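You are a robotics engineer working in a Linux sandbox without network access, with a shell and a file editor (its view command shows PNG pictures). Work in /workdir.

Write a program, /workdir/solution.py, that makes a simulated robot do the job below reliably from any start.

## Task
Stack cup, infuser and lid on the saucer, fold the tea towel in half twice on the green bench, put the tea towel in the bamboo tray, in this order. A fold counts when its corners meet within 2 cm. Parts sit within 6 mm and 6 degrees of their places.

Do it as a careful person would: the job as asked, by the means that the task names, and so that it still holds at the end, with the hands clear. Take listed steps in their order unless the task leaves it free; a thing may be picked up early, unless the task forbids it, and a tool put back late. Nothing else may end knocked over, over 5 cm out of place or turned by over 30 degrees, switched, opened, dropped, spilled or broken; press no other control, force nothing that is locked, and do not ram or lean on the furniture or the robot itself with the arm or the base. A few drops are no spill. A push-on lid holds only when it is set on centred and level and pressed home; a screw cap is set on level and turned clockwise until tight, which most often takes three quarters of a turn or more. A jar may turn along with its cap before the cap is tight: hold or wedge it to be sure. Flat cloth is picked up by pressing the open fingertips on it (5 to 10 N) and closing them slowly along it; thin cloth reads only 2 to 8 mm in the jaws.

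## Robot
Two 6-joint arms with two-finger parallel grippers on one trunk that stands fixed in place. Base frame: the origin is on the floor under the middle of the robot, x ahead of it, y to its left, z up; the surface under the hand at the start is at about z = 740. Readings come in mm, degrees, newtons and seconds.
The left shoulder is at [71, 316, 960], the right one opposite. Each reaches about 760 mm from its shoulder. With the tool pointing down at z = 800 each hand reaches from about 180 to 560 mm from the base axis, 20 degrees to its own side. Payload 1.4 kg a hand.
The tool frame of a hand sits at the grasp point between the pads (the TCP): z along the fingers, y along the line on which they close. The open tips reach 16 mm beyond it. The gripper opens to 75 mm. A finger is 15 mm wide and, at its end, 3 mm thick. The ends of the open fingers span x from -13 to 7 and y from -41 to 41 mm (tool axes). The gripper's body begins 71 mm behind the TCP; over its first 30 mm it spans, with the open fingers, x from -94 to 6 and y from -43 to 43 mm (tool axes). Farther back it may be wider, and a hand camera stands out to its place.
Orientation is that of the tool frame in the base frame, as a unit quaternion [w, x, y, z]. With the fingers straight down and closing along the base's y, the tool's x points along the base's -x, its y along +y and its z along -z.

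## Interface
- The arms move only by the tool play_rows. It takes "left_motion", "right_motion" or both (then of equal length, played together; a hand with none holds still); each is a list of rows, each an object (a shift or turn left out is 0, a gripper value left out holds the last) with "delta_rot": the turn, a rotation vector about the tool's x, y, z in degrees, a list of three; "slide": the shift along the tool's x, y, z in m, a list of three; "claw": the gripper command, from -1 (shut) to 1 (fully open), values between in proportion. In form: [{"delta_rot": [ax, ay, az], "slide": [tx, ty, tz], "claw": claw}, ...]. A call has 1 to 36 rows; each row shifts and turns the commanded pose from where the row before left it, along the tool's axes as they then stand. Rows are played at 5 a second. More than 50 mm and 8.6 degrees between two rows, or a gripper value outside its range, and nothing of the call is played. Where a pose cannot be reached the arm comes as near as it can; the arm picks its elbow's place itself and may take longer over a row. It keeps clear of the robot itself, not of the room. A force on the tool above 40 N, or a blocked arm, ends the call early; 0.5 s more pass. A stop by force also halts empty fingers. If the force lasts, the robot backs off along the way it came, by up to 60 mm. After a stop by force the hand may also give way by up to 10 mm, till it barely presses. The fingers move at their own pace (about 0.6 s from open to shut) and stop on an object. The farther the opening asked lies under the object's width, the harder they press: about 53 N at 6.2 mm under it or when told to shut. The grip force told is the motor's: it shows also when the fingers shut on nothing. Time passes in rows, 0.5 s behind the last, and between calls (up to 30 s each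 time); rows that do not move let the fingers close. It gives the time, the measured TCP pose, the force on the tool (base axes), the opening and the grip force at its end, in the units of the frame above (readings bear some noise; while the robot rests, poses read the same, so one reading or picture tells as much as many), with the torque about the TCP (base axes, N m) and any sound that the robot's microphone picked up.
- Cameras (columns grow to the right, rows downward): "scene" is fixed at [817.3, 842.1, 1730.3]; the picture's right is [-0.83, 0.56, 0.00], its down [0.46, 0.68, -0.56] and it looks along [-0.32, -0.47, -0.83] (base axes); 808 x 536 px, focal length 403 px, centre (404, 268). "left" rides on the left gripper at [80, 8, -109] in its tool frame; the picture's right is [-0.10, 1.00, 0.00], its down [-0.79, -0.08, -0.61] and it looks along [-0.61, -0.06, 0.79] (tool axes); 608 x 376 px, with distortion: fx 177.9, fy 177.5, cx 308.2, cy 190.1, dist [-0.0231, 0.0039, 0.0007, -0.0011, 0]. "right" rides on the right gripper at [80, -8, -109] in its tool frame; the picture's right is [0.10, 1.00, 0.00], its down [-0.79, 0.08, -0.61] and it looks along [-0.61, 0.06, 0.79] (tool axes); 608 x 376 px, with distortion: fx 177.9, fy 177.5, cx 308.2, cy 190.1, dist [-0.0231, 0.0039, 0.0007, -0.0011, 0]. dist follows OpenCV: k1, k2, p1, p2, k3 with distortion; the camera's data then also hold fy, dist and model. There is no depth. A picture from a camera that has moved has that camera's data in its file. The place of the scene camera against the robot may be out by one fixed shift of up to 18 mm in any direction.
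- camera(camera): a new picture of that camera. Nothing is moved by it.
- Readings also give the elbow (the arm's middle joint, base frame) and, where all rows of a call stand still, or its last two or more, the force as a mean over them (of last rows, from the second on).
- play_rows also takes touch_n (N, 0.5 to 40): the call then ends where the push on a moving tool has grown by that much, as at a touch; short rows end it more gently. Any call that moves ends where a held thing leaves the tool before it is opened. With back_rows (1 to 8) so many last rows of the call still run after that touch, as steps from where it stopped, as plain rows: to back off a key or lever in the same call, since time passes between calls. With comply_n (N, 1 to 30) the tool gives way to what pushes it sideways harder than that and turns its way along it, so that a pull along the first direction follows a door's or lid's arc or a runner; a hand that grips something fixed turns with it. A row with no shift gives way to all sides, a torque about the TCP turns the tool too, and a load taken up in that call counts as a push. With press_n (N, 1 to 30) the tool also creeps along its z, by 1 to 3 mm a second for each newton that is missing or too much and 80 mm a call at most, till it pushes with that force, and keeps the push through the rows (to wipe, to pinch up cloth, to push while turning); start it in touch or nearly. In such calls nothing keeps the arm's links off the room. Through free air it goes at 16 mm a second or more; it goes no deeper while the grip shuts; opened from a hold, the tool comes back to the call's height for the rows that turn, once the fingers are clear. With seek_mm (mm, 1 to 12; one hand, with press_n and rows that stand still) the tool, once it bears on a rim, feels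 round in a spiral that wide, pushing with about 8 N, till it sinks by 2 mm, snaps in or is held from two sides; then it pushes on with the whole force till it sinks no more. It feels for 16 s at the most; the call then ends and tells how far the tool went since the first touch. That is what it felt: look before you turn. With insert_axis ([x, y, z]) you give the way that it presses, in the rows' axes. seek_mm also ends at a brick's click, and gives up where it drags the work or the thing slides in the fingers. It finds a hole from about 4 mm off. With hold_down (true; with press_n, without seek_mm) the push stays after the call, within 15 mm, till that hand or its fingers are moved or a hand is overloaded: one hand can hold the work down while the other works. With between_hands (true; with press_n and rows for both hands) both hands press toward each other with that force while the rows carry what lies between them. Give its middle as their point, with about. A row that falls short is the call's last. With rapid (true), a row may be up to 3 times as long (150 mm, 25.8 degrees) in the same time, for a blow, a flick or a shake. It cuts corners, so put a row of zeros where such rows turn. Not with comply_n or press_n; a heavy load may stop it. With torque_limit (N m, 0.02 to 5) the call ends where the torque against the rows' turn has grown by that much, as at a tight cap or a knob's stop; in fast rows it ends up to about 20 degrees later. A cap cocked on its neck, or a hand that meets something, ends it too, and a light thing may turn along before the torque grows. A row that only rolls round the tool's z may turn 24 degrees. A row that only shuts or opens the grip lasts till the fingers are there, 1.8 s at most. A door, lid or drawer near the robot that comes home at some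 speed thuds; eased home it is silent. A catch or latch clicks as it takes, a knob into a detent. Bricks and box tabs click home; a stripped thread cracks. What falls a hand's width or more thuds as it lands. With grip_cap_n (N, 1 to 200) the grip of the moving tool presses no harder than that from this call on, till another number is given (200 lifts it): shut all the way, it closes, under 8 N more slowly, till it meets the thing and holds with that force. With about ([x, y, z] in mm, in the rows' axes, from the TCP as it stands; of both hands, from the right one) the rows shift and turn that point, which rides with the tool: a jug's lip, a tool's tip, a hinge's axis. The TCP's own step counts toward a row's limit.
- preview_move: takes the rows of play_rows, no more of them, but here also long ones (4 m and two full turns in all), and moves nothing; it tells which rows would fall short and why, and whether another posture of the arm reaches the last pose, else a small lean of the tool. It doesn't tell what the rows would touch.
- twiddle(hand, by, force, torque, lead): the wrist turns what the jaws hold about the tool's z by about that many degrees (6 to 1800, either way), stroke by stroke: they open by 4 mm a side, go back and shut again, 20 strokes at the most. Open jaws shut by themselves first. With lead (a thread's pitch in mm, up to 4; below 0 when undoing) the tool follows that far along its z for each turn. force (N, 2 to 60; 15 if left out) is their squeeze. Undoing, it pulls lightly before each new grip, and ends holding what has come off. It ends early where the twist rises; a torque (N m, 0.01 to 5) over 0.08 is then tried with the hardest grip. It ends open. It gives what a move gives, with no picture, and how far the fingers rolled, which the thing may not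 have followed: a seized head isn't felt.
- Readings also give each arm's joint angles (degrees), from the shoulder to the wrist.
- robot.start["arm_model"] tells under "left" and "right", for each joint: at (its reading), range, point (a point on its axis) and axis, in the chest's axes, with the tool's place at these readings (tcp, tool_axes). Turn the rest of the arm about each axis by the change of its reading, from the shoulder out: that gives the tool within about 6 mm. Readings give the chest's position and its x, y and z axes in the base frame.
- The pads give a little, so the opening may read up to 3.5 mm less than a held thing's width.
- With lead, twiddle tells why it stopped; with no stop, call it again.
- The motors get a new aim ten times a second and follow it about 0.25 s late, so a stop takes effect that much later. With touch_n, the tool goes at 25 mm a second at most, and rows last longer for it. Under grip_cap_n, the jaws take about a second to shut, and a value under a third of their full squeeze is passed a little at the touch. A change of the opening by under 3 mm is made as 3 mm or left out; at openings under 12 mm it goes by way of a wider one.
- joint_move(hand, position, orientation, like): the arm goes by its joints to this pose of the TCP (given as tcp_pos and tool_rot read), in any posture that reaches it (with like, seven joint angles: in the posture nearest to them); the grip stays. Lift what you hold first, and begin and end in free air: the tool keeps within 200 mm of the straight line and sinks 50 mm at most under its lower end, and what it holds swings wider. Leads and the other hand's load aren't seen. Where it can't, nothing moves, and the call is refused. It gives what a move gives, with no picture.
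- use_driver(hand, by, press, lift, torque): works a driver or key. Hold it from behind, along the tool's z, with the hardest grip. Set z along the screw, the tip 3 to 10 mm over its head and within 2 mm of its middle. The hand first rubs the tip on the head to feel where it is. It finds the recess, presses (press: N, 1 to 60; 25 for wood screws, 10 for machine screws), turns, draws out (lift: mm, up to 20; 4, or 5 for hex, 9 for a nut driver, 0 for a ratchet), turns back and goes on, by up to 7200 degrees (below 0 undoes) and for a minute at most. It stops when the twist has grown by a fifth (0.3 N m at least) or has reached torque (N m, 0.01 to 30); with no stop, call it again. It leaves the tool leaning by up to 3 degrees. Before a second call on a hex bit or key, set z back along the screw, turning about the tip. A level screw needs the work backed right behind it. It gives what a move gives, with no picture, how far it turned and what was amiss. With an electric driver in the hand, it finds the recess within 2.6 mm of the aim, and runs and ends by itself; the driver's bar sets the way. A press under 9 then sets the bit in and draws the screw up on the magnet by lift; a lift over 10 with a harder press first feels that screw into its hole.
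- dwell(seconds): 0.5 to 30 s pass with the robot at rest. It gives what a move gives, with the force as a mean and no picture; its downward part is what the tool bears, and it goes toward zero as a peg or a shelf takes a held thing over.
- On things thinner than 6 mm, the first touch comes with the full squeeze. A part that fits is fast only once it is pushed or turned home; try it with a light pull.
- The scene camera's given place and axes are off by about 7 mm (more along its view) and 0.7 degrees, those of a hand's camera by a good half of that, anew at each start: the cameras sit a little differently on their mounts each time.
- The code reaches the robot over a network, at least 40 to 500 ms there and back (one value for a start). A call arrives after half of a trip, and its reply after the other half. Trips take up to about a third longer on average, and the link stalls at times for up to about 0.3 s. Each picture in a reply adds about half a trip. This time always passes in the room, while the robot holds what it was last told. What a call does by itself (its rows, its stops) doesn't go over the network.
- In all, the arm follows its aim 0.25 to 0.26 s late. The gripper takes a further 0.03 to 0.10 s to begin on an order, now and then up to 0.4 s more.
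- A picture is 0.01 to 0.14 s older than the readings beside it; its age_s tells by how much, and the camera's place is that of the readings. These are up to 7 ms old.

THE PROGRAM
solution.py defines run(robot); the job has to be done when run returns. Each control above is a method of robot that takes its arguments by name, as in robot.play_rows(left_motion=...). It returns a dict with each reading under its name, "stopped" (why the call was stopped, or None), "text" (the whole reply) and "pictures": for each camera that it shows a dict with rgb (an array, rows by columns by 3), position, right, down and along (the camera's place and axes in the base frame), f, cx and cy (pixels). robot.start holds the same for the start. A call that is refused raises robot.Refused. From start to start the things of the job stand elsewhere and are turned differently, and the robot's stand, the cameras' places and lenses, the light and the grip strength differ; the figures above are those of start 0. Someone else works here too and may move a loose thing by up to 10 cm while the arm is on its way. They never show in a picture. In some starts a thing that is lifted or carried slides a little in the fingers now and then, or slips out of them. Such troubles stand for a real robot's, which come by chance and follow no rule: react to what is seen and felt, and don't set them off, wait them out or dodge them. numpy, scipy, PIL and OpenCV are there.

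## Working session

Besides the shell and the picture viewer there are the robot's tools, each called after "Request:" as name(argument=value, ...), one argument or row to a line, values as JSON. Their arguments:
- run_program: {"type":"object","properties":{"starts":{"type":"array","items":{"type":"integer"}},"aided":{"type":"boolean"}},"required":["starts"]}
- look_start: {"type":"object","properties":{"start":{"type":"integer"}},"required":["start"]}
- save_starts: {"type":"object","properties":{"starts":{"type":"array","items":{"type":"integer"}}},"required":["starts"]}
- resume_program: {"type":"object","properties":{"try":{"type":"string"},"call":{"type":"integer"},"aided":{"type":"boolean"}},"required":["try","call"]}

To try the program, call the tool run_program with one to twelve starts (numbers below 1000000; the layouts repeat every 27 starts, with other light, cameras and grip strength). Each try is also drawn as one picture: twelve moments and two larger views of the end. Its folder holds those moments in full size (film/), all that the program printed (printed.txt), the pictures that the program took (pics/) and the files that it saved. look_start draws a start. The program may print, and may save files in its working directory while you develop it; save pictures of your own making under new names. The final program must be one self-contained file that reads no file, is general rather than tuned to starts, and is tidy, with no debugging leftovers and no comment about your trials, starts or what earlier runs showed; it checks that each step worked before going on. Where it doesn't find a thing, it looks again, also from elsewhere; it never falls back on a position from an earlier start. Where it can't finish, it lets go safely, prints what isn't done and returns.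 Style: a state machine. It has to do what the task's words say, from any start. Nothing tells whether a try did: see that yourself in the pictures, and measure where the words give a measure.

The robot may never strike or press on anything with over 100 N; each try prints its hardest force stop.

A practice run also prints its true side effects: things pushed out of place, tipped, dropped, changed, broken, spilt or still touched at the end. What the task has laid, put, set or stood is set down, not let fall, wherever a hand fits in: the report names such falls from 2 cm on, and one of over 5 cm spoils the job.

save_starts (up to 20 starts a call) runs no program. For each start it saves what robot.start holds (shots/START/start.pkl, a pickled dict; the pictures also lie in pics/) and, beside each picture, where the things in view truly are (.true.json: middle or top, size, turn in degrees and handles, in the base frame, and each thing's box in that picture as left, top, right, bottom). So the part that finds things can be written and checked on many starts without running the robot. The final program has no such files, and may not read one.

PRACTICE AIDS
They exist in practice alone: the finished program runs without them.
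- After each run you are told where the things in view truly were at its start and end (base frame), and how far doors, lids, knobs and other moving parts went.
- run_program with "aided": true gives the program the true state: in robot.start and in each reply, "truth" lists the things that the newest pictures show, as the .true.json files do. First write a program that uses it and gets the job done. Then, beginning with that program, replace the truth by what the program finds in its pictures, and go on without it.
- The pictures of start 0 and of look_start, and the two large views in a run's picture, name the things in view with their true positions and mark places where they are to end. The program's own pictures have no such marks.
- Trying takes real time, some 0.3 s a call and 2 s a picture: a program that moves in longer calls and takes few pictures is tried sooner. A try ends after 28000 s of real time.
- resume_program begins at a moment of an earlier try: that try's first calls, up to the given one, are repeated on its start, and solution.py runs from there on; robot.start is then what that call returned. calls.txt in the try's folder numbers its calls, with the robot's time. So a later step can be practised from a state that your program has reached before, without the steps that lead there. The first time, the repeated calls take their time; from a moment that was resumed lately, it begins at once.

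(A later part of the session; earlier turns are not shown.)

```bash
cd /workdir; cat src/b_pictures.py
```

```text
# ---------------------------------------------------------------------------- pictures

BEAM = np.array([[x, y, z] for x in (-100, 165) for y in (-440, 440) for z in (810, 872)], float)
FINGER_OUTER = np.array([[5.5, 4.6, 12.9], [5.5, 8.3, -9.1], [5.5, 21.7, -41.1]])
FINGER_INNER = np.array([[-12.5, 0.0, 8.9], [-36.5, 0.0, -31.1]])
FINGER_HULL = np.array([[6, 0, 16], [6, 4, 16], [-9, 0, 16], [6, 0, -64], [6, 30, -60],
                        [-58, 0, -64], [-58, 30, -64]], float)
HAND_IN_PICTURE = np.array([[225, 376], [190, 325], [180, 275], [240, 254], [380, 254],
                            [440, 275], [430, 325], [395, 376]], np.int32)


def ramp(values, low, high):
    return np.clip((values - low) / (high - low), 0, 1)


def sample(image, pixels, outside=0.0):
    """Bilinear values of a float image at an array of pixel positions."""
    flat = pixels.reshape(-1, pixels.shape[-2], 2).astype(np.float32)
    values = cv2.remap(image, flat, None, cv2.INTER_LINEAR, borderValue=(outside,) * 3)
    return values.reshape(pixels.shape[:-1] + image.shape[2:])


def greenest(chroma):
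    """The greenest of the colours that fill a good part of a picture."""
    counts, cool, dull = np.histogram2d(*chroma.T, bins=80, range=[(-0.6, 1.0)] * 2)
    counts = cv2.boxFilter(counts, -1, (5, 5), normalize=False)
    peaks = (counts == cv2.dilate(counts, np.ones((7, 7)))) & (counts > 0.04 * len(chroma))
    rows, columns = np.nonzero(peaks | (counts == counts.max()))
    best = np.argmax(cool[rows] + dull[columns])
    return np.array([cool[rows[best]], dull[columns[best]]]) + 0.01


class Picture:
    """A picture with its lens, its camera's pose and maps of the colours that matter."""

    def __init__(self, data, pose, bench_chroma=None):
        self.pose = pose
        self.focal = np.array([data["f"], data.get("fy", data["f"])])
        self.centre = np.array([data["cx"], data["cy"]]) - 0.5
        self.dist = np.array(data.get("dist", np.zeros(5)), float)
        self.rgb = np.asarray(data["rgb"], np.float32)
        self.clear = np.ones(self.rgb.shape[:2], np.float32)
        level = np.log(cv2.GaussianBlur(self.rgb, (0, 0), 0.7) + 4)
        chroma = level[..., 1:2] - level[..., ::2]
        some, light = chroma[::3, ::3].reshape(-1, 2), level[::3, ::3].mean(-1).ravel()
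        self.bench_chroma = greenest(some) if bench_chroma is None else bench_chroma
        self.bench_light = np.median(light)
        for radius in (0.09, 0.06):
            near = norm(some - self.bench_chroma) < radius
            if near.sum() > 300:
                self.bench_chroma = np.median(some[near], axis=0)
                self.bench_light = np.median(light[near])
        cool, dull = np.moveaxis(chroma - self.bench_chroma.astype(np.float32), -1, 0)
        self.light = level.mean(-1) - np.float32(self.bench_light)
        self.cool, self.dull = cool, dull
        self.green = ramp(np.hypot(cool, dull), 0.17, 0.09)
        self.teal = ramp(cool, -0.06, 0.06) * ramp(dull, -0.07, -0.14) * ramp(dull, -0.40, -0.32)
        self.grey = ramp(np.hypot(cool + 0.2, dull + 0.2), 0.19, 0.11)
        self.blue = ramp(dull, -0.29, -0.37)
        self.wood = ramp(cool, -0.15, -0.25) * ramp(dull, 0.0, 0.1)

    def project(self, points, pose=None):
        """Pixels of points; those out of the lens's field come far outside the picture."""
        pose = self.pose if pose is None else pose
        local = (np.asarray(points, float) - pose.p) @ pose.R
        depth = np.maximum(local[..., 2], 1e-3)
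        x, y = local[..., 0] / depth, local[..., 1] / depth
        r2 = np.minimum(x * x + y * y, 9.0)
        k1, k2, p1, p2, k3 = self.dist
        gain = 1 + r2 * (k1 + r2 * (k2 + r2 * k3))
        x, y = np.clip(x, -9, 9), np.clip(y, -9, 9)
        bent = np.stack([x * gain + 2 * p1 * x * y + p2 * (r2 + 2 * x * x),
                         y * gain + 2 * p2 * x * y + p1 * (r2 + 2 * y * y)], -1)
        return bent * self.focal + self.centre

    def rays(self, pixels):
        """Unit directions of pixels, in the camera's axes."""
        bent = (np.asarray(pixels, float) - self.centre) / self.focal
        flat = cv2.undistortPoints(bent[:, None], np.eye(3), self.dist)[:, 0]
        return unit(np.c_[flat, np.ones(len(flat))])

    def bench_border(self):
        """Rays of the pixels at which the outline of all that is green ends in plain view."""
        green = (cv2.GaussianBlur(self.green * self.clear, (0, 0), 1.0) > 0.5).astype(np.uint8)
        count, labels, stats, _ = cv2.connectedComponentsWithStats(green)
        large = stats[:, cv2.CC_STAT_AREA] > 0.04 * green.sum()
        large[0] = False
        contours = cv2.findContours(large[labels].astype(np.uint8), cv2.RETR_EXTERNAL,
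                                    cv2.CHAIN_APPROX_NONE)[0]
        if not contours:
            return np.zeros((0, 3))
        pixels = np.vstack(contours)[::3, 0]
        rays = self.rays(pixels)
        flat = (rays[:, :2] / rays[:, 2:] * self.focal).astype(np.float32)
        hull = cv2.convexHull(flat)
        outermost = np.array([cv2.pointPolygonTest(hull, p, True) < 3 for p in flat.tolist()])
        inner = cv2.erode(self.clear, np.ones((7, 7)), borderValue=0)
        return rays[outermost & (inner[pixels[:, 1], pixels[:, 0]] > 0)]

    def sees(self, points):
        return sample(self.clear, self.project(points))

    def hide(self, points, margin=0, pose=None):
        """Leave out what lies behind the convex hull of these points."""
        hull = cv2.convexHull(np.round(self.project(points, pose)).astype(np.int32))
        cv2.fillConvexPoly(self.clear, hull, 0.0)
        if margin:
            cv2.polylines(self.clear, [hull], True, 0.0, 2 * margin)

    def hide_beam(self):
        steps = np.linspace(0, 1, 12)[:, None, None]
        points = (BEAM[:, None, None] * steps + BEAM * (1 - steps)).reshape(-1, 3)
        local = self.pose.inverse().apply(points)
        ahead = points[local[:, 2] > 0.35 * norm(local)]
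        if len(ahead) > 2:
            self.hide(ahead, 5)

    def hide_hand(self, mount, opening):
        cv2.fillPoly(self.clear, [HAND_IN_PICTURE], 0.0)
        for side in (1, -1):
            self.hide((FINGER_HULL + [0, opening / 2, 0]) * [1, side, 1], 2, mount)

    def edges(self, points, beside, inside, outside, reach, pose=None, outermost=False,
              width=2.5, masked=True):
        """Look across a predicted outline for steps from one kind of pixel to another.

        beside holds two points for each outline point: one along the outline, one outside it.
        Returns which points found their step, the steps' pixels and the outline's normals."""
        pixels = self.project(points, pose)
        along = unit(self.project(beside[0], pose) - pixels)
        normal = along[:, ::-1] * [1, -1]
        normal *= np.sign(((self.project(beside[1], pose) - pixels) * normal).sum(1))[:, None]
        gap = int(2 * width) + 1
        offsets = np.arange(-2 * int(reach) - gap - 4, 2 * int(reach) + gap + 5) / 2
        lines = pixels[:, None] + offsets[None, :, None] * normal[:, None]
        band = lambda image: sum(sample(image, lines + k * along[:, None]) for k in (-1, 0, 1)) / 3
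        clear = band(self.clear if masked else np.ones_like(self.clear)) > 0.99
        clear = uniform_filter1d(clear.astype(float), 2 * gap + 1, axis=1) > 0.99
        before = np.roll(uniform_filter1d(band(inside), gap - 2, axis=1), gap // 2 + 1, axis=1)
        after = np.roll(uniform_filter1d(band(outside), gap - 2, axis=1), -gap // 2, axis=1)
        slope = norm(gaussian_filter1d(band(self.rgb), 1.4, axis=1, order=1))
        peak = (slope >= np.roll(slope, 1, axis=1)) & (slope > np.roll(slope, -1, axis=1))
        valid = peak & clear & (before > 0.5) & (after > 0.5) & (slope > 1.0)
        valid &= abs(offsets) <= reach
        score = valid * before * after * np.sqrt(slope)
        score *= np.exp(offsets / 6 if outermost else -0.5 * (offsets / reach) ** 2)
        rows = np.flatnonzero(valid.any(1))
        best = score[rows].argmax(1)
        a, b, c = (slope[rows, best + k] for k in (-1, 0, 1))
        found = offsets[best] + 0.25 * (a - c) / (a - 2 * b + c - 1e-9)
        return rows, pixels[rows] + found[:, None] * normal[rows], normal[rows]


def outline(corners, spacing, margin=0.0):
    """Points along a level polygon, with a point along and a point outside for each."""
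    points, along, out = [], [], []
    for a, b in zip(corners, np.roll(corners, -1, axis=0)):
        steps = np.arange(margin + spacing / 2, norm(b - a) - margin, spacing)
        way = unit(b - a)
        across = np.cross(way, UP)
        across *= np.sign(across @ (a - np.mean(corners, axis=0)))
        points.append(a + steps[:, None] * way)
        along.append(points[-1] + way)
        out.append(points[-1] + across)
    return np.vstack(points), np.array([np.vstack(along), np.vstack(out)])


def rectangle(half, height=0.0):
    return np.array([[sx * half[0], sy * half[1], height]
                     for sx, sy in ((-1, -1), (1, -1), (1, 1), (-1, 1))], float)


def level_pose(x, y, yaw):
    return Pose(np.array([x, y, BENCH_Z]), rot_z(yaw))


class Plan:
    """A regular grid over the bench, on which pictures are laid as if seen from above."""

    def __init__(self, middle, half, cell):
        self.cell = cell
        self.xs = middle[0] + np.arange(-half[0], half[0] + cell, cell)
        self.ys = middle[1] + np.arange(-half[1], half[1] + cell, cell)
        self.xy = np.stack(np.meshgrid(self.xs, self.ys, indexing="ij"), -1)

    def pixels(self, picture, height):
        level = np.full(self.xy.shape[:2] + (1,), BENCH_Z + height)
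        return picture.project(np.concatenate([self.xy, level], -1))

    def place(self, row, column):
        return np.stack([self.xs[0] + self.cell * row, self.ys[0] + self.cell * column], -1)

    def best(self, score):
        index = np.unravel_index(np.argmax(score), score.shape)
        return self.xy[index].copy(), float(score[index])

    def ring_mean(self, values, inner, outer):
        steps = np.arange(-int(outer / self.cell), int(outer / self.cell) + 1) * self.cell
        radius = np.hypot(*np.meshgrid(steps, steps))
        kernel = ((radius >= inner) & (radius <= outer)).astype(np.float32)
        return cv2.filter2D(values, -1, kernel / kernel.sum(), borderType=cv2.BORDER_CONSTANT)

    def box_sum(self, values, half):
        size = tuple(2 * int(round(h / self.cell)) + 1 for h in half[::-1])
        return cv2.boxFilter(values, -1, size, normalize=False, borderType=cv2.BORDER_CONSTANT)


# ---------------------------------------------------------------------------- calibration

class Calibration:
    """A Kalman filter over the errors of both arms, of the cameras, and the bench's place.

    For each arm: joint offsets (6), joint give per N m (4), base shift (3), base tilt (2),
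    camera shift (3) and camera turn (3). Then the scene camera's twist and the bench."""

    PART = {"left": np.arange(21), "right": np.arange(21, 42), "scene": np.arange(42, 48)}
    BENCH = np.arange(48, 51)
    ARM_MEAN = np.r_[np.zeros(6), 0.05, 0.02, 0.35, 0.55, np.zeros(4), -0.6, np.zeros(6)]
    ARM_SPREAD = np.r_[0.7, 0.8, 0.8, 3, 2, 2, 0.03, 0.08, 0.15, 0.3, 12, 8, 5, 0.15, 0.2,
                       2.5, 2.5, 2.5, 0.3, 0.3, 0.3]
    ARM_DRIFT = np.r_[[0.02] * 6, np.zeros(4), [0.15] * 3, np.zeros(8)]
    POSE_NOISE = np.r_[[0.6] * 3, [0.07] * 3, [0.5, 0.5, 0.01]]

    def __init__(self, bench):
        self.x = np.r_[self.ARM_MEAN, self.ARM_MEAN, np.zeros(6), bench, 0.0]
        spread = np.r_[self.ARM_SPREAD, self.ARM_SPREAD, [11] * 3, [0.5] * 3, 30, 30, 1.0]
        self.P = np.diag(spread ** 2)
        for shared, sigma in (([13, 34], 0.3), ([14, 35], 0.6)):
            self.P[np.ix_(shared, shared)] += sigma ** 2

    @property
    def bench(self):
        return level_pose(*self.x[self.BENCH])

    def error(self, hand, q, part=None, torques=None):
        """The rigid motion that takes the tool from where it is read to where it is."""
        part = self.x[self.PART[hand]] if part is None else part
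        torques = gravity_torques(hand, q) if torques is None else torques
        bent = q + part[:6] + np.r_[0, part[6:10] * torques, 0]
        tilt = turn([part[13], part[14], 0])
        base = Pose(SHOULDER[hand] - tilt @ SHOULDER[hand] + part[10:13], tilt)
        return base @ forward(hand, bent)[0] @ forward(hand, q)[0].inverse()

    def true_pose(self, hand, read):
        return self.error(hand, inverse(hand, read)[0]) @ read

    def read_pose(self, hand, true):
        read = true
        for _ in range(3):
            read = self.error(hand, inverse(hand, read)[0]).inverse() @ true
        return read

    def mount(self, hand, part=None):
        part = self.x[self.PART[hand]] if part is None else part
        return CAMERA_MOUNT[hand].nudged(part[15:21])

    def knows_mount(self, hand):
        index = self.PART[hand][15:18]
        return self.P[index, index].sum() < 0.5

    def camera(self, name, read):
        """The camera's true pose as a function of its share of the state."""
        if name == "scene":
            return read.nudged
        q = inverse(name, read)[0]
        torques = gravity_torques(name, q)
        return lambda part: self.error(name, q, part, torques) @ read @ self.mount(name, part)

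    def absorb(self, index, H, spread, local, information):
        """Take in the optimum of a fit over local quantities H x with the given prior spread."""
        gain = self.P[:, index] @ H.T @ np.linalg.inv(spread)
        after = np.linalg.inv(np.linalg.inv(spread) + information)
        self.x = self.x + gain @ local
        self.P = self.P - gain @ (spread - after) @ gain.T

    def fit_bench(self, name, read, picture):
        """Refine the state so that the bench's edges lie where the picture shows them."""
        share, camera = self.PART[name], self.camera(name, read)
        if name != "scene":
            self.P[share, share] += self.ARM_DRIFT ** 2
        pose, bench = camera(self.x[share]), self.x[self.BENCH]
        index = np.r_[share, self.BENCH]
        H = np.zeros((9, len(index)))
        H[:6, :-3] = jacobian(lambda part: pose.twist_to(camera(part)), self.x[share])[1]
        H[6:, -3:] = np.eye(3)
        spread = H @ self.P[np.ix_(index, index)] @ H.T + np.diag(self.POSE_NOISE ** 2)
        rim, beside = outline(rectangle(BENCH_HALF), 12.0, 10.0)
        local = np.zeros(9)
        if np.sqrt(np.trace(spread[3:6, 3:6])) > 0.5:
            rays = picture.bench_border()

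            def beyond(y):
                view = pose.nudged(y)
                corners = view.inverse().apply(
                    level_pose(*(bench + y[6:])).apply(rectangle(BENCH_HALF)))
                planes = unit(np.cross(corners, np.roll(corners, -1, axis=0)))
                return (rays @ planes.T).max(1) * picture.focal[0]

            for scale in (20, 10, 5, 2, 1):
                local = robust_fit(beyond, local, 0, np.linalg.inv(spread), scale)[0]
        for reach, scale in ((8, 1.2), (3, 0.6)):
            frame = level_pose(*(bench + local[6:]))
            rows, pixels, normal = picture.edges(
                frame.apply(rim), frame.apply(beside), picture.green, 1 - picture.green, reach,
                pose.nudged(local), outermost=reach > 4)
            if len(rows) < 20:
                picture.pose = pose
                return

            def residuals(y):
                points = level_pose(*(bench + y[6:])).apply(rim[rows])
                return ((picture.project(points, pose.nudged(y)) - pixels) * normal).sum(1)

            local, information = robust_fit(residuals, local, 0, np.linalg.inv(spread), scale, 6)
        if np.mean(abs(residuals(local)) < 1.2) > 0.6:
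            self.absorb(index, H, spread, local, information)
        picture.pose = camera(self.x[share])

    def fit_fingers(self, hand, picture, opening):
        """Refine the camera's mount so that the empty fingers lie where the picture shows them."""
        points, beside = [], []
        for line, out in ((FINGER_OUTER, [0, 1, 0]), (FINGER_INNER, [-1, 0, 0])):
            for a, b in zip(line, line[1:]):
                steps = a + np.linspace(0.1, 0.9, 9)[:, None] * (b - a) + [0, opening / 2, 0]
                for mirror in ([1, 1, 1], [1, -1, 1]):
                    points.append(steps * mirror)
                    beside.append([(steps + unit(b - a)) * mirror, (steps + out) * mirror])
        points, beside = np.vstack(points), np.concatenate(beside, axis=1)
        index = self.PART[hand][15:21]
        spread = self.P[np.ix_(index, index)] + np.diag([0.4] * 3 + [0.02] * 3) ** 2
        mount, local = self.mount(hand), np.zeros(6)
        dark = ramp(picture.light, 0.0, -0.25) * (1 - picture.green) * (1 - picture.blue)
        for reach, scale in ((8, 2), (4, 1), (2, 0.5)):
            rows, pixels, normal = picture.edges(points, beside, dark, 1 - dark, reach,
                                                 mount.nudged(local), masked=False)
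            if len(rows) < 25:
                return

            def residuals(y):
                return ((picture.project(points[rows], mount.nudged(y)) - pixels) * normal).sum(1)

            local, information = robust_fit(residuals, local, 0, np.linalg.inv(spread), scale)
        self.absorb(index, np.eye(6), spread, local, information / 3)


def find_bench(picture):
    """The middle of the bench, roughly, from a picture that shows most of it."""
    plan = Plan((500, 0), (900, 1300), 8.0)
    pixels = plan.pixels(picture, 0)
    green = sample(picture.green, pixels)
    return plan.best(plan.box_sum(green - 0.25 * sample(picture.clear, pixels), BENCH_HALF))[0]
```

```bash
cd /workdir; cat dev/xp.py dev/rec.py dev/build.py dev/tutil.py; cat solution.py; cat /tmp/v4.py
```

```text
import sys;sys.path.insert(0,'/workdir/dev')
from core import *
from rec import Rec
import os,time
np.set_printoptions(precision=1,suppress=True,linewidth=200)
START=int(os.getcwd().split('start')[-1].split('_')[0]) if 'start' in os.getcwd() else -1
def ok(h,p,m=3):
    q,o=inverse(h,p);return o<-2 and (q>JOINT_LOW+m).all() and (q<JOINT_HIGH-m).all()
def tiltfor(h,p,yaw,lo=0,lean=0):
    for t in range(lo,66,2):
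        if ok(h,Pose(p,pointing_down(yaw,t,lean))): return t
def tip(p,R,h=0): return Pose(at(p,h)-16*R[:,2],R)
class X:
    def __init__(s,robot):
        s.r=Rec(robot);s.b=Body(s.r);s.r.body=s.b
    def towel(s,tag,*cams):
        r=s.r;r.tag=tag;s.b.look('scene');t=r.things().get('tea towel')
        for h in cams:
            s.b.look(h);t=t or r.things().get('tea towel')
        if not t: print(tag,'no truth');return
        C=np.array(t['own_corners']);print(f'[{len(r.log)}]',tag,C.astype(int).tolist(),t['top_z'],t['lies_open'],'d01,32,03,12',np.array([norm(C[i]-C[j]) for i,j in((0,1),(3,2),(0,3),(1,2))]));return C
    def views(s,c):
        for x,z,tl,yw in((300,950,5,0),(420,930,15,-30)):
            s.b.move({h:[Pose(np.array([x,c[1]+230*SIDE[h],z]),pointing_down(yw*SIDE[h],tl))] for h in HANDS})
            for h in HANDS: s.b.look(h)
    def pinch(s,G,W,force=7,rows=8,look=True,above=60):
        b,r=s.b,s.r;H=list(G)
        up=lambda d:{h:G[h].shifted(d*UP) for h in H}
        b.move({h:[up(above)[h]] for h in H},opening=W);r.tag='above'
        for h in H: b.look(h)
        b.move({h:[up(10)[h]] for h in H},speed=100);b.settle(up(10),1.0);r.show('low',*H)
        ax={'insert_axis':(-UP@G[H[0]].R).tolist()}
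        b.move({h:[up(3)[h]] for h in H},speed=40)
        b.play({h:[{}]*7 for h in H},press_n=force,**ax);r.show('press',*H);r.tag='press'
        if look:
            for h in H: b.look(h)
        for k in range(5):
            st=b.grip(H,0,max(2,int(rows*b.opening(H[0])/W)),press_n=force,**ax);r.show('pinch',*H)
            if not st: break
        r.tag='pinch'
        if look:
            for h in H: b.look(h)
def variant():
    import fcntl
    with open('/workdir/dev/queue.txt','r+') as f:
        fcntl.flock(f,fcntl.LOCK_EX);L=f.read().split('\n');f.seek(0);f.truncate();f.write('\n'.join(L[1:]))
    print('VARIANT',L[0]);return eval(L[0])
def resumed(robot,run):
    import pickle
    p=[p for p in pickle.load(open(f'/workdir/runs/{run}/data.pkl','rb'))['pics'] if 'x' in p][-1]
    x=X.__new__(X);x.r=Rec(robot);b=x.b=x.r.body=Body.__new__(Body);b.robot=x.r;b.state=robot.start;b.chroma=p['chroma']
    b.calibration=Calibration([0,0]);b.calibration.x=p['x'];b.calibration.P=p['P'];return x
def fit(h,p,yaw,z,lo=0,lean=0):
    for t in range(lo,66,2):
        q=tip(p,pointing_down(yaw,t,lean),z)
        if ok(h,q,5): return q
    raise Exception('reach')
def swung(h,p,R,z,axis=None):
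    if axis is None: axis=np.cross(unit((np.array(p[:2])-SHOULDER[h][:2]).tolist()+[0]),UP)
    for s in range(0,66,2):
        q=tip(p,turn(s*axis)@R,z)
        if ok(h,q,5): return q
    raise Exception('reach')
def arc(run,top,low,n=7):
    a=np.linspace(0,np.arccos(low/top),n+1)[1:];return list(zip(run*np.sin(a)/np.sin(a[-1]),top*np.cos(a)))
def squeeze(b,H,goal,step,**k):
    for _ in range(5):
        w={h:b.opening(h) for h in H};n=max(2,int(max(abs(v-goal) for v in w.values())/step))
        st=b.play({h:[{'claw':claw(o),'delta_rot':[0,0,.02*(-1)**i]} for i,o in enumerate(np.linspace(w[h],goal,n+1)[1:])]+[{}]*2 for h in H},**k)
        if not st: break
def pinch2(x,G,W=75,F=7,step=3.75,above=60):
    b,r=x.b,x.r;H=list(G);up=lambda d:{h:G[h].shifted(d*UP) for h in H}
    b.move({h:[up(above)[h],up(12)[h]] for h in H},opening=W);b.settle(up(10),1.0);b.move({h:[up(4)[h]] for h in H},speed=40)
    ax={'insert_axis':(-UP@G[H[0]].R).tolist()}
    b.play({h:[{}]*6 for h in H},press_n=F,**ax);p0={h:b.pose(h).p for h in H};M=[r.last[h+'_moment'] for h in H]
    squeeze(b,H,0,step,press_n=F,**ax)
    print('pinch off',[(p0[h]-G[h].p).round(1).tolist() for h in H],'drift',[(b.pose(h).p-p0[h]).round(1).tolist() for h in H],'M',M,'w',[b.opening(h) for h in H],'g',[r.last[h+'_grasp_force'] for h in H])
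def laypath(hang,low=12,drag=25):
    """(run,height) for tips; hang = cloth below the tips"""
    return [(0,hang+28),(95,hang-12),(95+.35*hang,.68*hang),(95+.62*hang,.33*hang),(95+.8*hang,low+4),(95+.8*hang+drag,low)]
def gaps(C): return max(norm(a-b) for a in C for b in C).round(1)
def fold1(x,W=60,F=6,inset=40,x0=None):
    b,r=x.b,x.r
    C=x.towel('start');c=C.mean(0);x.views(c)
    bench=b.calibration.bench.p;edge=bench[0]-350;wall=bench[1]-258
    ex=unit(C[1]+C[2]-C[0]-C[3]);ex[2]=0;ey=np.cross(UP,ex);yaw=heading(ex)
    pts={'right':(C[0]+C[1])/2+inset*ey,'left':(C[2]+C[3])/2-inset*ey}
    pinch2(x,{h:tip(pts[h],pointing_down(yaw-90*SIDE[h],0)) for h in HANDS},W=W,F=F);C=x.towel('pinched',*HANDS)
    print('leaves',[((C[i]-b.pose(h).p)@ex).round(1) for i,h in enumerate(['right','right','left','left'])])
    half=norm(pts['left']-pts['right'])/2;hang=156-W/2
    x0=x0 or max(edge+60,285);cy=wall+228+22
    P=lambda cx,y,z,yw,l=0:{h:swung(h,np.array([cx,y,0])+SIDE[h]*half*rot_z(yw)[:,1],rot_z(yw)@rot_y(l)@pointing_down(-90*SIDE[h],0),z) for h in HANDS}
    def go(L,**k):
        Q=[P(*a) for a in L];st=b.move({h:[q[h] for q in Q] for h in HANDS},**k)
        if st: print(st)
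    e=x0+hang
    go([(c[0],c[1],60,yaw),(c[0]*.7+.3*(e-220),c[1],hang,yaw/2),(e-220,cy,hang+42,0)],speed=120);x.towel('top',*HANDS)
    go([(e-130,cy,hang-2,0),(e-75,cy,.72*hang,0),(e-40,cy,.38*hang,0),(e-18,cy,18,0),(e,cy,10,0)],speed=120)
    squeeze(b,HANDS,45,12)
    b.move({h:[b.pose(h).shifted(40*UP+np.array([15,0,0])),b.pose(h).shifted(130*UP)] for h in HANDS},speed=150)
    return x.towel('strip',*HANDS)
def fold2(x,C,u=35,tl=10,F=5,H=195,run=265,dx=0):
    b,r=x.b,x.r;h='right';wall=b.calibration.bench.p[1]-258
    A=(C[0]+C[1])/2;B=(C[2]+C[3])/2;ey=unit(B-A);ey[2]=0;ex=np.cross(ey,UP);yaw=heading(ex)
    m=(A+B)/2+u*ex;R=pointing_down(yaw,tl)
    b.move({'left':[Pose(np.array([400,m[1]+330,930.]),pointing_down(-70,35))],'right':[swung(h,m,R,100)]})
    pinch2(x,{h:tip(m,R)},F=F);C=x.towel('pinched2',*HANDS);print('leaves',(C-b.pose(h).p)@ey)
    v0=max(0,wall+65+run-m[1])
    P=lambda v,z,l=0,k=1:swung(h,m+v*ey+k*dx*ex,turn(l*ex)@R,z)
    b.move({h:[P(0,70,k=0),P(v0*.4,140,k=.5),P(v0,H)]},speed=100);b.settle({h:P(v0,H)},3);r.show('top',h);print('dir',b.pose(h).R[:,2]*57);x.towel('top2',*HANDS)
    k=run/265
    b.move({h:[P(v0-55*k,H-3),P(v0-120*k,.9*H),P(v0-178*k,.68*H,5)]},speed=100);x.towel('laying2',*HANDS)
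    b.move({h:[P(v0-222*k,.38*H,12),P(v0-245*k,.15*H,20),P(v0-255*k,12,20),P(v0-run,10,20)]},speed=100);r.show('down',h)
    squeeze(b,[h],45,10);end=b.pose(h)
    b.move({h:[end.shifted(45*UP-10*ey),end.shifted(120*UP+60*ey)]},speed=150)
    C=x.towel('fold2',*HANDS);print('GAP',gaps(C));return C
"""Recorder proxy for experiments."""
import pickle,time,numpy as np
class Rec:
    def __init__(s,robot):
        s.r=robot;s.start=robot.start;s.Refused=robot.Refused;s.log=[];s.pics=[];s.last=robot.start;s.tag='';s.truth=robot.start.get('truth');s.t0=time.time();s.body=None
    def __getattr__(s,name):
        f=getattr(s.r,name)
        def g(**k):
            r=f(**k)
            if 'truth' in r: s.truth=r['truth']
            if 't' in r: s.last=r
            s.log.append((name,k,{a:b for a,b in r.items() if a!='pictures'},s.tag))
            if name=='camera':
                c=k['camera'];p=dict(r['pictures'][c]);p.update(cam=c,tag=s.tag,call=len(s.log),truth=r.get('truth'),state={a:b for a,b in s.last.items() if a not in('pictures','truth')})
                if s.body is not None: p['x']=s.body.calibration.x.copy();p['P']=s.body.calibration.P.copy();p['chroma']=dict(s.body.chroma)
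                s.pics.append(p)
            return r
        return g
    def things(s):
        t=s.truth;t=t['things'] if isinstance(t,dict) and 'things' in t else t
        return {x['name']:x for x in t}
    def show(s,tag,*hands):
        r=s.last;o=f"[{len(s.log)}] {tag} t={r['t']} real={time.time()-s.t0:.0f}"
        for h in hands: o+=f" | {h[0]} {s.body.pose(h).p.round(1)} F={r[h+'_wrist_force']} w={r[h+'_width']} g={r[h+'_grasp_force']}"
        print(o,r['stopped'] or '')
    def save(s): pickle.dump({'log':s.log,'pics':s.pics,'start':s.start},open('data.pkl','wb'))
import glob,sys
src=''.join(open(f).read() for f in sorted(glob.glob('/workdir/src/[a-z]_*.py')))
open('/workdir/dev/core.py','w').write(src)
if len(sys.argv)>1: open('/workdir/solution.py','w').write(src)
import sys,pickle,json,time;sys.path.insert(0,'/workdir/dev')
from core import *
np.set_printoptions(precision=2,suppress=True,linewidth=200)
def campose(p):
    u,_,v=np.linalg.svd(np.c_[p['right'],p['down'],p['along']]);return Pose(np.array(p['position']),u@v)
def readpose(st,h,p=None):
    R=Rotation.from_quat(st[h+'_tool_rot'],scalar_first=True).as_matrix()
    return Pose(np.array(st[h+'_tcp_pos']),R)
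def shot(s):
    d=pickle.load(open(f'/workdir/shots/{s}/start.pkl','rb'));T={}
    for c in['scene','left','right']:
        T.update({x['name']:x for x in json.load(open(f'/workdir/shots/{s}/pics/000_{c}.true.json'))['things']})
    return d,T
def tr(r):
    t=r['truth'] if isinstance(r,dict) and 'truth' in r else r;t=t['things'] if isinstance(t,dict) and 'things' in t else t
    return {x['name']:x for x in t}
def grid(ims,cols,name='/tmp/a.png',k=1):
    ims=[np.clip(i,0,255).astype(np.uint8) for i in ims];h=max(i.shape[0] for i in ims);w=max(i.shape[1] for i in ims)
    ims=[np.pad(i if i.ndim==3 else np.dstack([i]*3),((0,h-i.shape[0]),(0,w-i.shape[1]),(0,0))) for i in ims]
    while len(ims)%cols: ims.append(ims[0]*0)
    m=np.vstack([np.hstack(ims[i:i+cols]) for i in range(0,len(ims),cols)])
    if k!=1: m=cv2.resize(m,None,fx=k,fy=k,interpolation=cv2.INTER_AREA if k<1 else cv2.INTER_CUBIC)
    cv2.imwrite(name,m[...,::-1])
def dots(im,uv,col=(255,0,0),r=1):
    for u in np.reshape(uv,(-1,2)): cv2.circle(im,(int(round(np.clip(u[0],-999,9999))),int(round(np.clip(u[1],-999,9999)))),r,col,-1)
import sys;sys.path.insert(0,'/workdir/dev')
from xp import *
def run(robot):
    x=X(robot)
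    try: fold2(x,fold1(x))
    finally: x.r.save()
# v4 RUNS items cols : small crops; item = cam:tag
import sys;sys.path.insert(0,'/workdir/dev')
from tutil import *
ims=[]
for run in sys.argv[1].split(','):
    import glob
    run=glob.glob(f'/workdir/runs/{run}*')[0]
    d=pickle.load(open(f'{run}/data.pkl','rb'))
    for item in sys.argv[2].split(','):
        cam,tag=item.split(':')
        L=[p for p in d['pics'] if p['cam'][0]==cam and p['tag']==tag]
        if not L: ims.append(np.zeros((260,330,3)));continue
        p=L[-1];im=np.array(p['rgb']).astype(np.uint8)
        if cam=='s':
            t=tr(p['truth']).get('tea towel') if p['truth'] else None;c=Picture(p,campose(p)).project(np.array([t['centre']]))[0].astype(int) if t else np.array([400,268])
            im=np.pad(im,((100,100),(100,100),(0,0)))[c[1]+35:c[1]+165,c[0]+18:c[0]+183];im=cv2.resize(im,(330,260),interpolation=cv2.INTER_CUBIC)
        else: im=np.ascontiguousarray(im[::-1,::-1][116:376,139:469])
        cv2.putText(im,f"{run.split('/')[-1][:3]} {cam} {tag}",(5,14),0,.5,(255,255,0),1);ims.append(im)
grid(ims,int(sys.argv[3]) if len(sys.argv)>3 else len(sys.argv[2].split(',')))
```

View /workdir/start0/pics/000_scene.png

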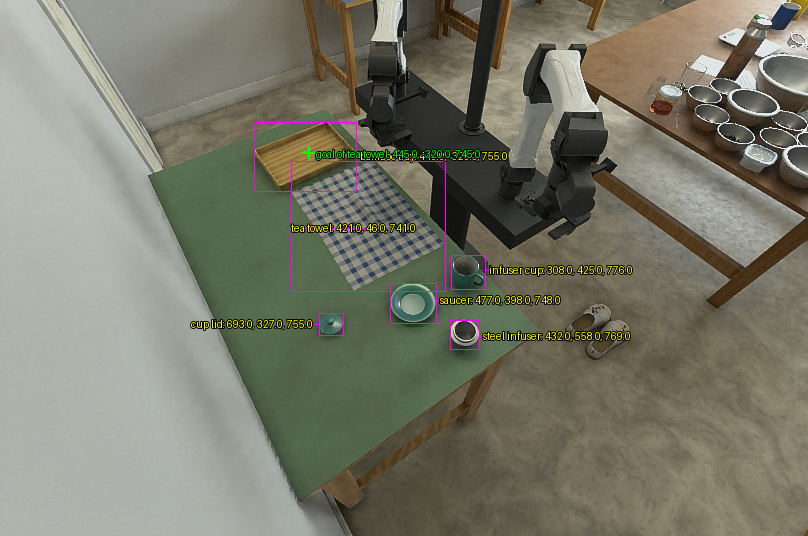

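```bash
cd /workdir; ls runs; cat runs/025_start*/printed.txt; sed -n 1,60p runs/019_start0/solution.py; cat shots/0/pics/000_scene.true.json | python3 -c "import json,sys;d=json.load(sys.stdin);[print(t) for t in d['things']];print({k:v for k,v in d.items() if k!='things'})"
```

```text
003_start3
004_start2
004_start24
005_start0
005_start16
006_start0
006_start5
007_start0
007_start10
008_start0
008_start10
009_start0
010_start0
011_start0
011_start10
012_start0
013_start0
014_start0
015_start0
016_start0
017_start0
018_start0
019_start0
020_start0
021_start0
022_start0
023_start0
024_start0
025_start0
025_start12
[1] start [[256, -173, 741], [566, -190, 741], [589, 267, 741], [275, 281, 743]] 752.0 0.99 d01,32,03,12 [310.5 314.3 454.4 457.6]
pinch off [[0.2, 0.9, 1.5], [-0.5, -0.9, 2.7]] drift [[-3.4, 1.8, 0.2], [1.3, -0.8, 0.0]] M [[-0.06, 0.08, 0.02], [0.04, -0.11, 0.01]] w [2.1, 8.6] g [40.2, 50.0]
[17] pinched [[281, -177, 741], [543, -192, 741], [578, 264, 741], [298, 279, 743]] 764.0 0.88 d01,32,03,12 [262.4 280.4 456.3 457.3]
leaves [np.float64(-130.2), np.float64(132.2), np.float64(149.2), np.float64(-131.2)]
[21] top [[207, -181, 774], [252, -189, 769], [238, 266, 742], [210, 266, 772]] 923.0 0.11 d01,32,03,12 [ 46.  41. 447. 456.]
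[27] strip [[301, -183, 743], [295, -193, 742], [274, 265, 741], [306, 269, 745]] 756.0 0.52 d01,32,03,12 [ 11.7  32.5 452.  458.5]
pinch off [[0.2, 0.7, 3.9]] drift [[1.2, 4.4, -0.2]] M [[-0.26, 0.07, -0.01]] w [3.4] g [32.8]
[38] pinched2 [[268, -140, 743], [280, -169, 742], [260, 234, 741], [289, 238, 745]] 772.0 0.48 d01,32,03,12 [ 31.4  29.5 378.6 403.5]
leaves [-184.2 -213.5  189.8  193.3]
[40] top t=61.4 real=181 | r [322.7 120.3 948.3] F=[3.6, 5.8, 1.0] w=3.4 g=32.2 
dir [ 13.    4.6 -55.3]
[43] top2 [[257, 103, 745], [255, 64, 741], [261, 119, 741], [287, 134, 743]] 958.0 0.15 d01,32,03,12 [39.3 30.1 43.2 55.3]
[47] laying2 [[248, 33, 741], [259, 64, 744], [251, 43, 747], [279, 48, 758]] 899.0 0.17 d01,32,03,12 [33.  30.5 38.4 22.7]
[48] down t=70.8 real=227 | r [ 332.7 -146.7  765.8] F=[-1.6, 0.9, 2.5] w=3.4 g=32.5 
[53] fold2 [[246, 32, 741], [262, 66, 743], [251, 42, 747], [279, 44, 757]] 765.0 0.27 d01,32,03,12 [37.6 29.8 38.6 26.7]
GAP 38.6
[1] start [[239, -336, 741], [549, -333, 741], [543, 124, 741], [229, 118, 743]] 752.0 0.99 d01,32,03,12 [310.  314.1 454.1 457. ]
pinch off [[0.0, -0.1, -0.1], [-1.0, -1.6, 0.5]] drift [[1.4, -1.8, 0.1], [-1.3, -1.7, 0.0]] M [[-0.02, 0.16, -0.02], [0.01, -0.21, 0.02]] w [2.4, 1.9] g [51.1, 50.8]
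[19] pinched [[260, -336, 741], [543, -323, 741], [500, 132, 741], [258, 120, 743]] 778.0 0.87 d01,32,03,12 [283.3 242.3 456.  457. ]
leaves [np.float64(-130.0), np.float64(153.1), np.float64(114.1), np.float64(-128.1)]
[23] top [[198, -329, 763], [207, -319, 761], [193, 136, 800], [183, 123, 766]] 938.0 0.1 d01,32,03,12 [ 13.6  37.7 452.3 456.9]
[29] strip [[281, -330, 741], [281, -320, 741], [318, 136, 741], [282, 125, 742]] 755.0 0.52 d01,32,03,12 [ 10.   37.7 455.  457.5]
pinch off [[-0.5, -0.1, 2.7]] drift [[1.2, 2.7, -0.3]] M [[0.15, 0.03, 0.01]] w [2.7] g [50.9]
[38] pinched2 [[257, -282, 741], [271, -290, 741], [307, 115, 741], [270, 95, 743]] 776.0 0.46 d01,32,03,12 [ 16.1  42.1 377.2 406.6]
leaves [-188.9 -196.3  209.9  188.4]
[40] top t=61.6 real=193 | r [326.  -25.6 948.6] F=[-1.8, -0.7, -2.1] w=2.7 g=50.6 
dir [  9.8  -1.  -56.1]
[43] top2 [[279, -26, 741], [285, -50, 741], [295, 18, 741], [267, -12, 743]] 962.0 0.14 d01,32,03,12 [24.7 41.1 18.5 68.7]
[47] laying2 [[258, -118, 741], [287, -107, 741], [285, -73, 741], [252, -102, 743]] 901.0 0.18 d01,32,03,12 [31.  44.  17.2 34.1]
[48] down t=68.8 real=234 | r [ 315.1 -291.5  765.5] F=[-2.0, 1.2, 2.0] w=2.7 g=51.2 
[53] fold2 [[257, -116, 741], [290, -109, 741], [294, -75, 741], [257, -98, 742]] 770.0 0.27 d01,32,03,12 [33.7 43.6 18.  34.2]
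GAP 55.2
import sys;sys.path.insert(0,'/workdir/dev')
from xp import *
def run(robot):
    x=resumed(robot,'008_start0');b,r=x.b,x.r;V=variant()
    try:
        C=x.towel('start')
        A=(C[0]+C[1])/2;B=(C[2]+C[3])/2;ey=unit(B-A);ey[2]=0;ex=np.cross(ey,UP);yaw=heading(ex);m=(A+B)/2;L=norm(B-A)
        h='left';a,W=V['a'],V['W'];R=turn(V['lean']*ex)@pointing_down(yaw,V['tl'])
        p=B+V['u']*ex-(a-W/2)*ey;G=tip(p,R)
        b.move({'left':[G.shifted(70*UP),G.shifted(12*UP)],'right':[Pose(np.array([330,-330,900.]),pointing_down(70,30))]*2},opening=W);b.settle({h:G.shifted(10*UP)},1.0);b.move({h:[G.shifted(4*UP)]},speed=40)
        ax={'insert_axis':(-UP@R).tolist()}
        b.play({h:[{}]*6},press_n=V['F'],**ax);r.show('press',h);print(r.last[h+'_moment']);x.towel('press',h)
        for _ in range(5):
            w=b.opening(h);n=max(2,int(w/3.75));d=(-ey*V['k']*w/2/n)@R/1000
            st=b.play({h:[{'claw':claw(o),'slide':d.tolist(),'delta_rot':[0,0,.02*(-1)**i]} for i,o in enumerate(np.linspace(w,0,n+1)[1:])]+[{}]*2},press_n=V['F'],**ax)
            if not st: break
        r.show('pinch',h);C=x.towel('pinched',h);e=b.pose(h);e=e.p+16*e.R[:,2];A=(C[0]+C[1])/2
        span=(e-A)@ey;bite=L-span;print('bite',bite,(C-e)@ey)
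        mid=A+L/2*ey+V['u']*ex;rad=L/2-bite
        P=lambda ang,k=1,z=0,l=0:swung(h,mid+k*rad*np.cos(np.radians(ang))*ey,turn(l*ex)@R,z+k*rad*np.sin(np.radians(ang)))
        b.move({h:[P(20,.96),P(45,.93),P(70,.93),P(90,.93)]},speed=100);r.show('top',h);x.towel('top',*HANDS)
        b.move({h:[P(115,.93),P(135,.93)]},speed=100);x.towel('laying',*HANDS)
        b.move({h:[P(155,.93),P(170,.95),P(180,.97,12)]},speed=100);r.show('down',h);x.towel('down',*HANDS)
        squeeze(b,[h],40,10);x.towel('open',h)
        b.move({h:[b.pose(h).shifted(40*UP-15*ey),b.pose(h).shifted(120*UP)]},speed=150);r.show('up',h)
        C=x.towel('fold2',*HANDS)
    finally: r.save()
{'name': 'saucer', 'centre': [477.0, 398.0, 748.0], 'size': [124.0, 124.0, 17.0], 'yaw': -87.0, 'tilt': 0, 'foot_top_z': [740.0, 757.0], 'box': [390, 283, 436, 323]}
{'name': 'infuser cup', 'centre': [308.0, 425.0, 776.0], 'size': [101.0, 71.0, 72.0], 'yaw': 109.0, 'tilt': 0, 'foot_top_z': [740.0, 812.0], 'box': [451, 255, 485, 289]}
{'name': 'steel infuser', 'centre': [432.0, 558.0, 769.0], 'size': [72.0, 72.0, 58.0], 'yaw': 110.0, 'tilt': 0, 'foot_top_z': [740.0, 798.0], 'box': [450, 320, 479, 349]}
{'name': 'cup lid', 'centre': [693.0, 327.0, 755.0], 'size': [62.0, 62.0, 31.0], 'yaw': -67.0, 'tilt': 0, 'foot_top_z': [740.0, 771.0], 'box': [319, 313, 343, 335]}
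{'name': 'tea towel', 'centre': [421.0, 46.0, 741.0], 'corners': [[566.0, -190.0, 741.0], [589.0, 267.0, 741.0], [275.0, 281.0, 743.0], [256.0, -173.0, 741.0]], 'top_z': 752.0, 'own_corners': [[256.0, -173.0, 741.0], [566.0, -190.0, 741.0], [589.0, 267.0, 741.0], [275.0, 281.0, 743.0]], 'lies_open': 0.99, 'box': [291, 161, 445, 291]}
{'name': 'green bench', 'top': [595.0, 50.0, 740.0], 'size': [1180.0, 680.0], 'yaw': -90.0}
{'name': 'linen tray', 'top': [445.0, -320.0, 745.0], 'size': [213.0, 288.0], 'yaw': -90.0}
{'name': 'bamboo tray', 'centre': [445.0, -320.0, 755.0], 'size': [225.0, 300.0, 30.0], 'yaw': -90.0, 'tilt': 0, 'foot_top_z': [740.0, 770.0], 'box': [254, 122, 356, 191]}
{'time_s': 0.0}
```

```bash
cd /workdir; for r in 007_start0 007_start10 008_start0 008_start10 011_start0 011_start10; do echo == $r; grep -E "pinched|top|strip|start |fold1|hang|pinch " runs/$r/printed.txt | cut -c1-200 | head -9; done; cat runs/008_start0/solution.py | head -40
```

```text
== 007_start0
[1] start [[256, -173, 741], [566, -190, 741], [589, 267, 741], [275, 281, 743]] 752.0 0.99 d01,32,03,12 [310.5 314.3 454.4 457.6]
== 007_start10
[1] start [[304, -222, 741], [614, -203, 741], [584, 254, 741], [271, 232, 743]] 752.0 0.99 d01,32,03,12 [310.6 313.8 455.2 458. ]
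== 008_start0
[1] start [[256, -173, 741], [566, -190, 741], [589, 267, 741], [275, 281, 743]] 752.0 0.99 d01,32,03,12 [310.5 314.3 454.4 457.6]
[17] pinch t=27.1 real=79 | l [431.1 236.1 757.6] F=[-1.6, -0.6, 8.6] w=2.1 g=53.0 | r [ 413.6 -142.7  758.2] F=[-1.0, -0.8, 7.9] w=2.3 g=7.9 
[20] pinched [[269, -175, 741], [547, -189, 741], [571, 269, 741], [290, 282, 743]] 758.0 0.9 d01,32,03,12 [278.4 281.3 457.5 458.6]
[21] top t=31.7 real=102 | l [429.5 233.3 900.1] F=[-0.5, 0.0, -0.6] w=2.1 g=52.8 | r [ 412.9 -141.3  899. ] F=[-2.0, 0.4, -1.0] w=2.3 g=7.7 
[24] top [[387, -179, 741], [432, -182, 741], [447, 275, 741], [412, 275, 742]] 896.0 0.19 d01,32,03,12 [ 45.1  35.  454.7 457.2]
== 008_start10
[1] start [[304, -222, 741], [614, -203, 741], [584, 254, 741], [271, 232, 743]] 752.0 0.99 d01,32,03,12 [310.6 313.8 455.2 458. ]
[17] pinch t=28.6 real=89 | l [433.4 161.1 759.2] F=[-1.3, 0.9, 0.4] w=10.1 g=0.0 | r [ 452.1 -130.1  758.9] F=[2.8, 1.4, 3.1] w=10.3 g=0.1 stopped in row 4 (right hand): the held thing left the tool;
[18] pinch t=29.9 real=94 | l [433.4 161.1 757.7] F=[-2.9, -0.3, 10.4] w=1.9 g=56.0 | r [ 451.3 -129.9  757.7] F=[-3.0, -0.2, 9.5] w=1.9 g=55.5 
[21] pinched [[319, -219, 741], [600, -203, 741], [572, 251, 741], [287, 231, 743]] 760.0 0.91 d01,32,03,12 [281.5 285.7 451.1 454.9]
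[22] top t=33.8 real=111 | l [432.6 157.9 898.2] F=[0.0, -0.7, -2.8] w=1.9 g=55.7 | r [ 455.2 -128.4  897.7] F=[-0.7, 0.2, -2.2] w=1.9 g=55.6 
[25] top [[437, -212, 741], [492, -209, 741], [455, 244, 741], [404, 241, 742]] 895.0 0.22 d01,32,03,12 [ 55.1  51.1 454.2 454.5]
== 011_start0
[1] start [[256, -173, 741], [566, -190, 741], [589, 267, 741], [275, 281, 743]] 752.0 0.99 d01,32,03,12 [310.5 314.3 454.4 457.6]
[16] pinch t=26.1 real=62 | l [428.2 241.6 758.4] F=[-0.6, -1.5, 8.2] w=3.1 g=15.9 | r [ 411.  -148.1  757.6] F=[-0.8, 0.8, 8.4] w=2.6 g=7.4 
[19] pinched [[267, -171, 741], [546, -188, 741], [559, 271, 741], [300, 284, 743]] 761.0 0.88 d01,32,03,12 [279.5 259.3 456.2 459.2]
[25] fold1 [[319, -163, 741], [395, -164, 741], [385, 283, 741], [347, 252, 742]] 775.0 0.48 d01,32,03,12 [ 76.   49.1 415.9 447.1]
[35] pinch t=65.8 real=182 | r [436.3  51.5 758.5] F=[2.2, 0.6, 9.3] w=4.4 g=12.9 
[38] pinched2 [[324, -149, 741], [390, -153, 741], [390, 268, 741], [352, 239, 742]] 776.0 0.44 d01,32,03,12 [ 66.1  47.8 389.  421. ]
[39] top t=71.2 real=208 | r [439.7 110.5 976.1] F=[2.9, 2.8, -0.1] w=4.2 g=11.9 
[42] top [[391, 53, 741], [418, 99, 741], [413, 133, 742], [377, 122, 743]] 973.0 0.08 d01,32,03,12 [53.3 37.7 70.4 34.4]
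[58] pinch t=96.3 real=307 | r [ 431.8 -131.   760.1] F=[-0.6, 1.2, 8.7] w=8.1 g=46.1 
== 011_start10
[1] start [[304, -222, 741], [614, -203, 741], [584, 254, 741], [271, 232, 743]] 752.0 0.99 d01,32,03,12 [310.6 313.8 455.2 458. ]
[16] pinch t=32.3 real=90 | l [426.6 210.3 758. ] F=[-0.7, -1.6, 8.5] w=2.1 g=53.9 | r [ 455.1 -180.5  758.5] F=[-0.5, 0.3, 9.2] w=2.3 g=24.4 
[19] pinched [[322, -222, 741], [600, -203, 741], [566, 254, 741], [287, 233, 743]] 758.0 0.9 d01,32,03,12 [278.6 279.8 456.3 458.3]
[25] fold1 [[354, -208, 742], [357, -209, 741], [350, 243, 741], [340, 241, 745]] 766.0 0.5 d01,32,03,12 [  3.3  11.  449.2 452.1]
[35] pinch t=63.9 real=192 | r [443.4  18.2 759.1] F=[-0.1, 0.6, 8.7] w=2.3 g=17.0 
[38] pinched2 [[360, -194, 742], [362, -201, 741], [355, 236, 741], [348, 227, 744]] 771.0 0.46 d01,32,03,12 [  7.3  11.8 421.2 437.1]
[39] top t=68.5 real=214 | r [440.1  77.4 974.4] F=[6.7, 4.7, 1.1] w=2.3 g=16.9 
[42] top [[389, 83, 741], [391, 0, 742], [388, 142, 741], [376, 125, 741]] 970.0 0.13 d01,32,03,12 [ 83.   20.8  44.  142. ]
[58] pinch t=93.8 real=327 | r [ 462.3 -143.5  763.2] F=[-0.9, -0.4, 8.8] w=7.4 g=20.7 
import sys;sys.path.insert(0,'/workdir/dev')
from xp import *
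def run(robot):
    x=X(robot);b,r=x.b,x.r
    try:
        C=x.towel('start');c=C.mean(0);x.views(c)
        ex=unit(C[1]+C[2]-C[0]-C[3]);ex[2]=0;ey=np.cross(UP,ex);yaw=heading(ex)
        far={'right':C[1],'left':C[2]};near={'right':C[0],'left':C[3]}
        W=50;inset=40 if START==0 else 85
        G={h:tip((far[h]+near[h])/2-SIDE[h]*inset*ey,pointing_down(yaw-90*SIDE[h],0)) for h in HANDS}
        x.pinch(G,W,rows=5,look=False);x.towel('pinched',*HANDS)
        b.move({h:[G[h].shifted(150*UP)] for h in HANDS},speed=80);r.show('top',*HANDS);x.towel('top',*HANDS)
        s=1 if START==0 else -1
        b.move({h:[G[h].shifted(165*UP-s*60*ex),G[h].shifted(125*UP-s*40*ex),G[h].shifted(60*UP+s*25*ex)] for h in HANDS},speed=80);x.towel('laying',*HANDS)
        b.move({h:[G[h].shifted(20*UP+s*55*ex),G[h].shifted(8*UP+s*60*ex)] for h in HANDS},speed=80);r.show('down',*HANDS);x.towel('down',*HANDS)
        b.grip(HANDS,W,3)
        b.move({h:[b.pose(h).shifted(70*UP),b.pose(h).shifted(150*UP)] for h in HANDS},speed=120);r.show('up',*HANDS)
        C=x.towel('up',*HANDS)
    finally: r.save()
```

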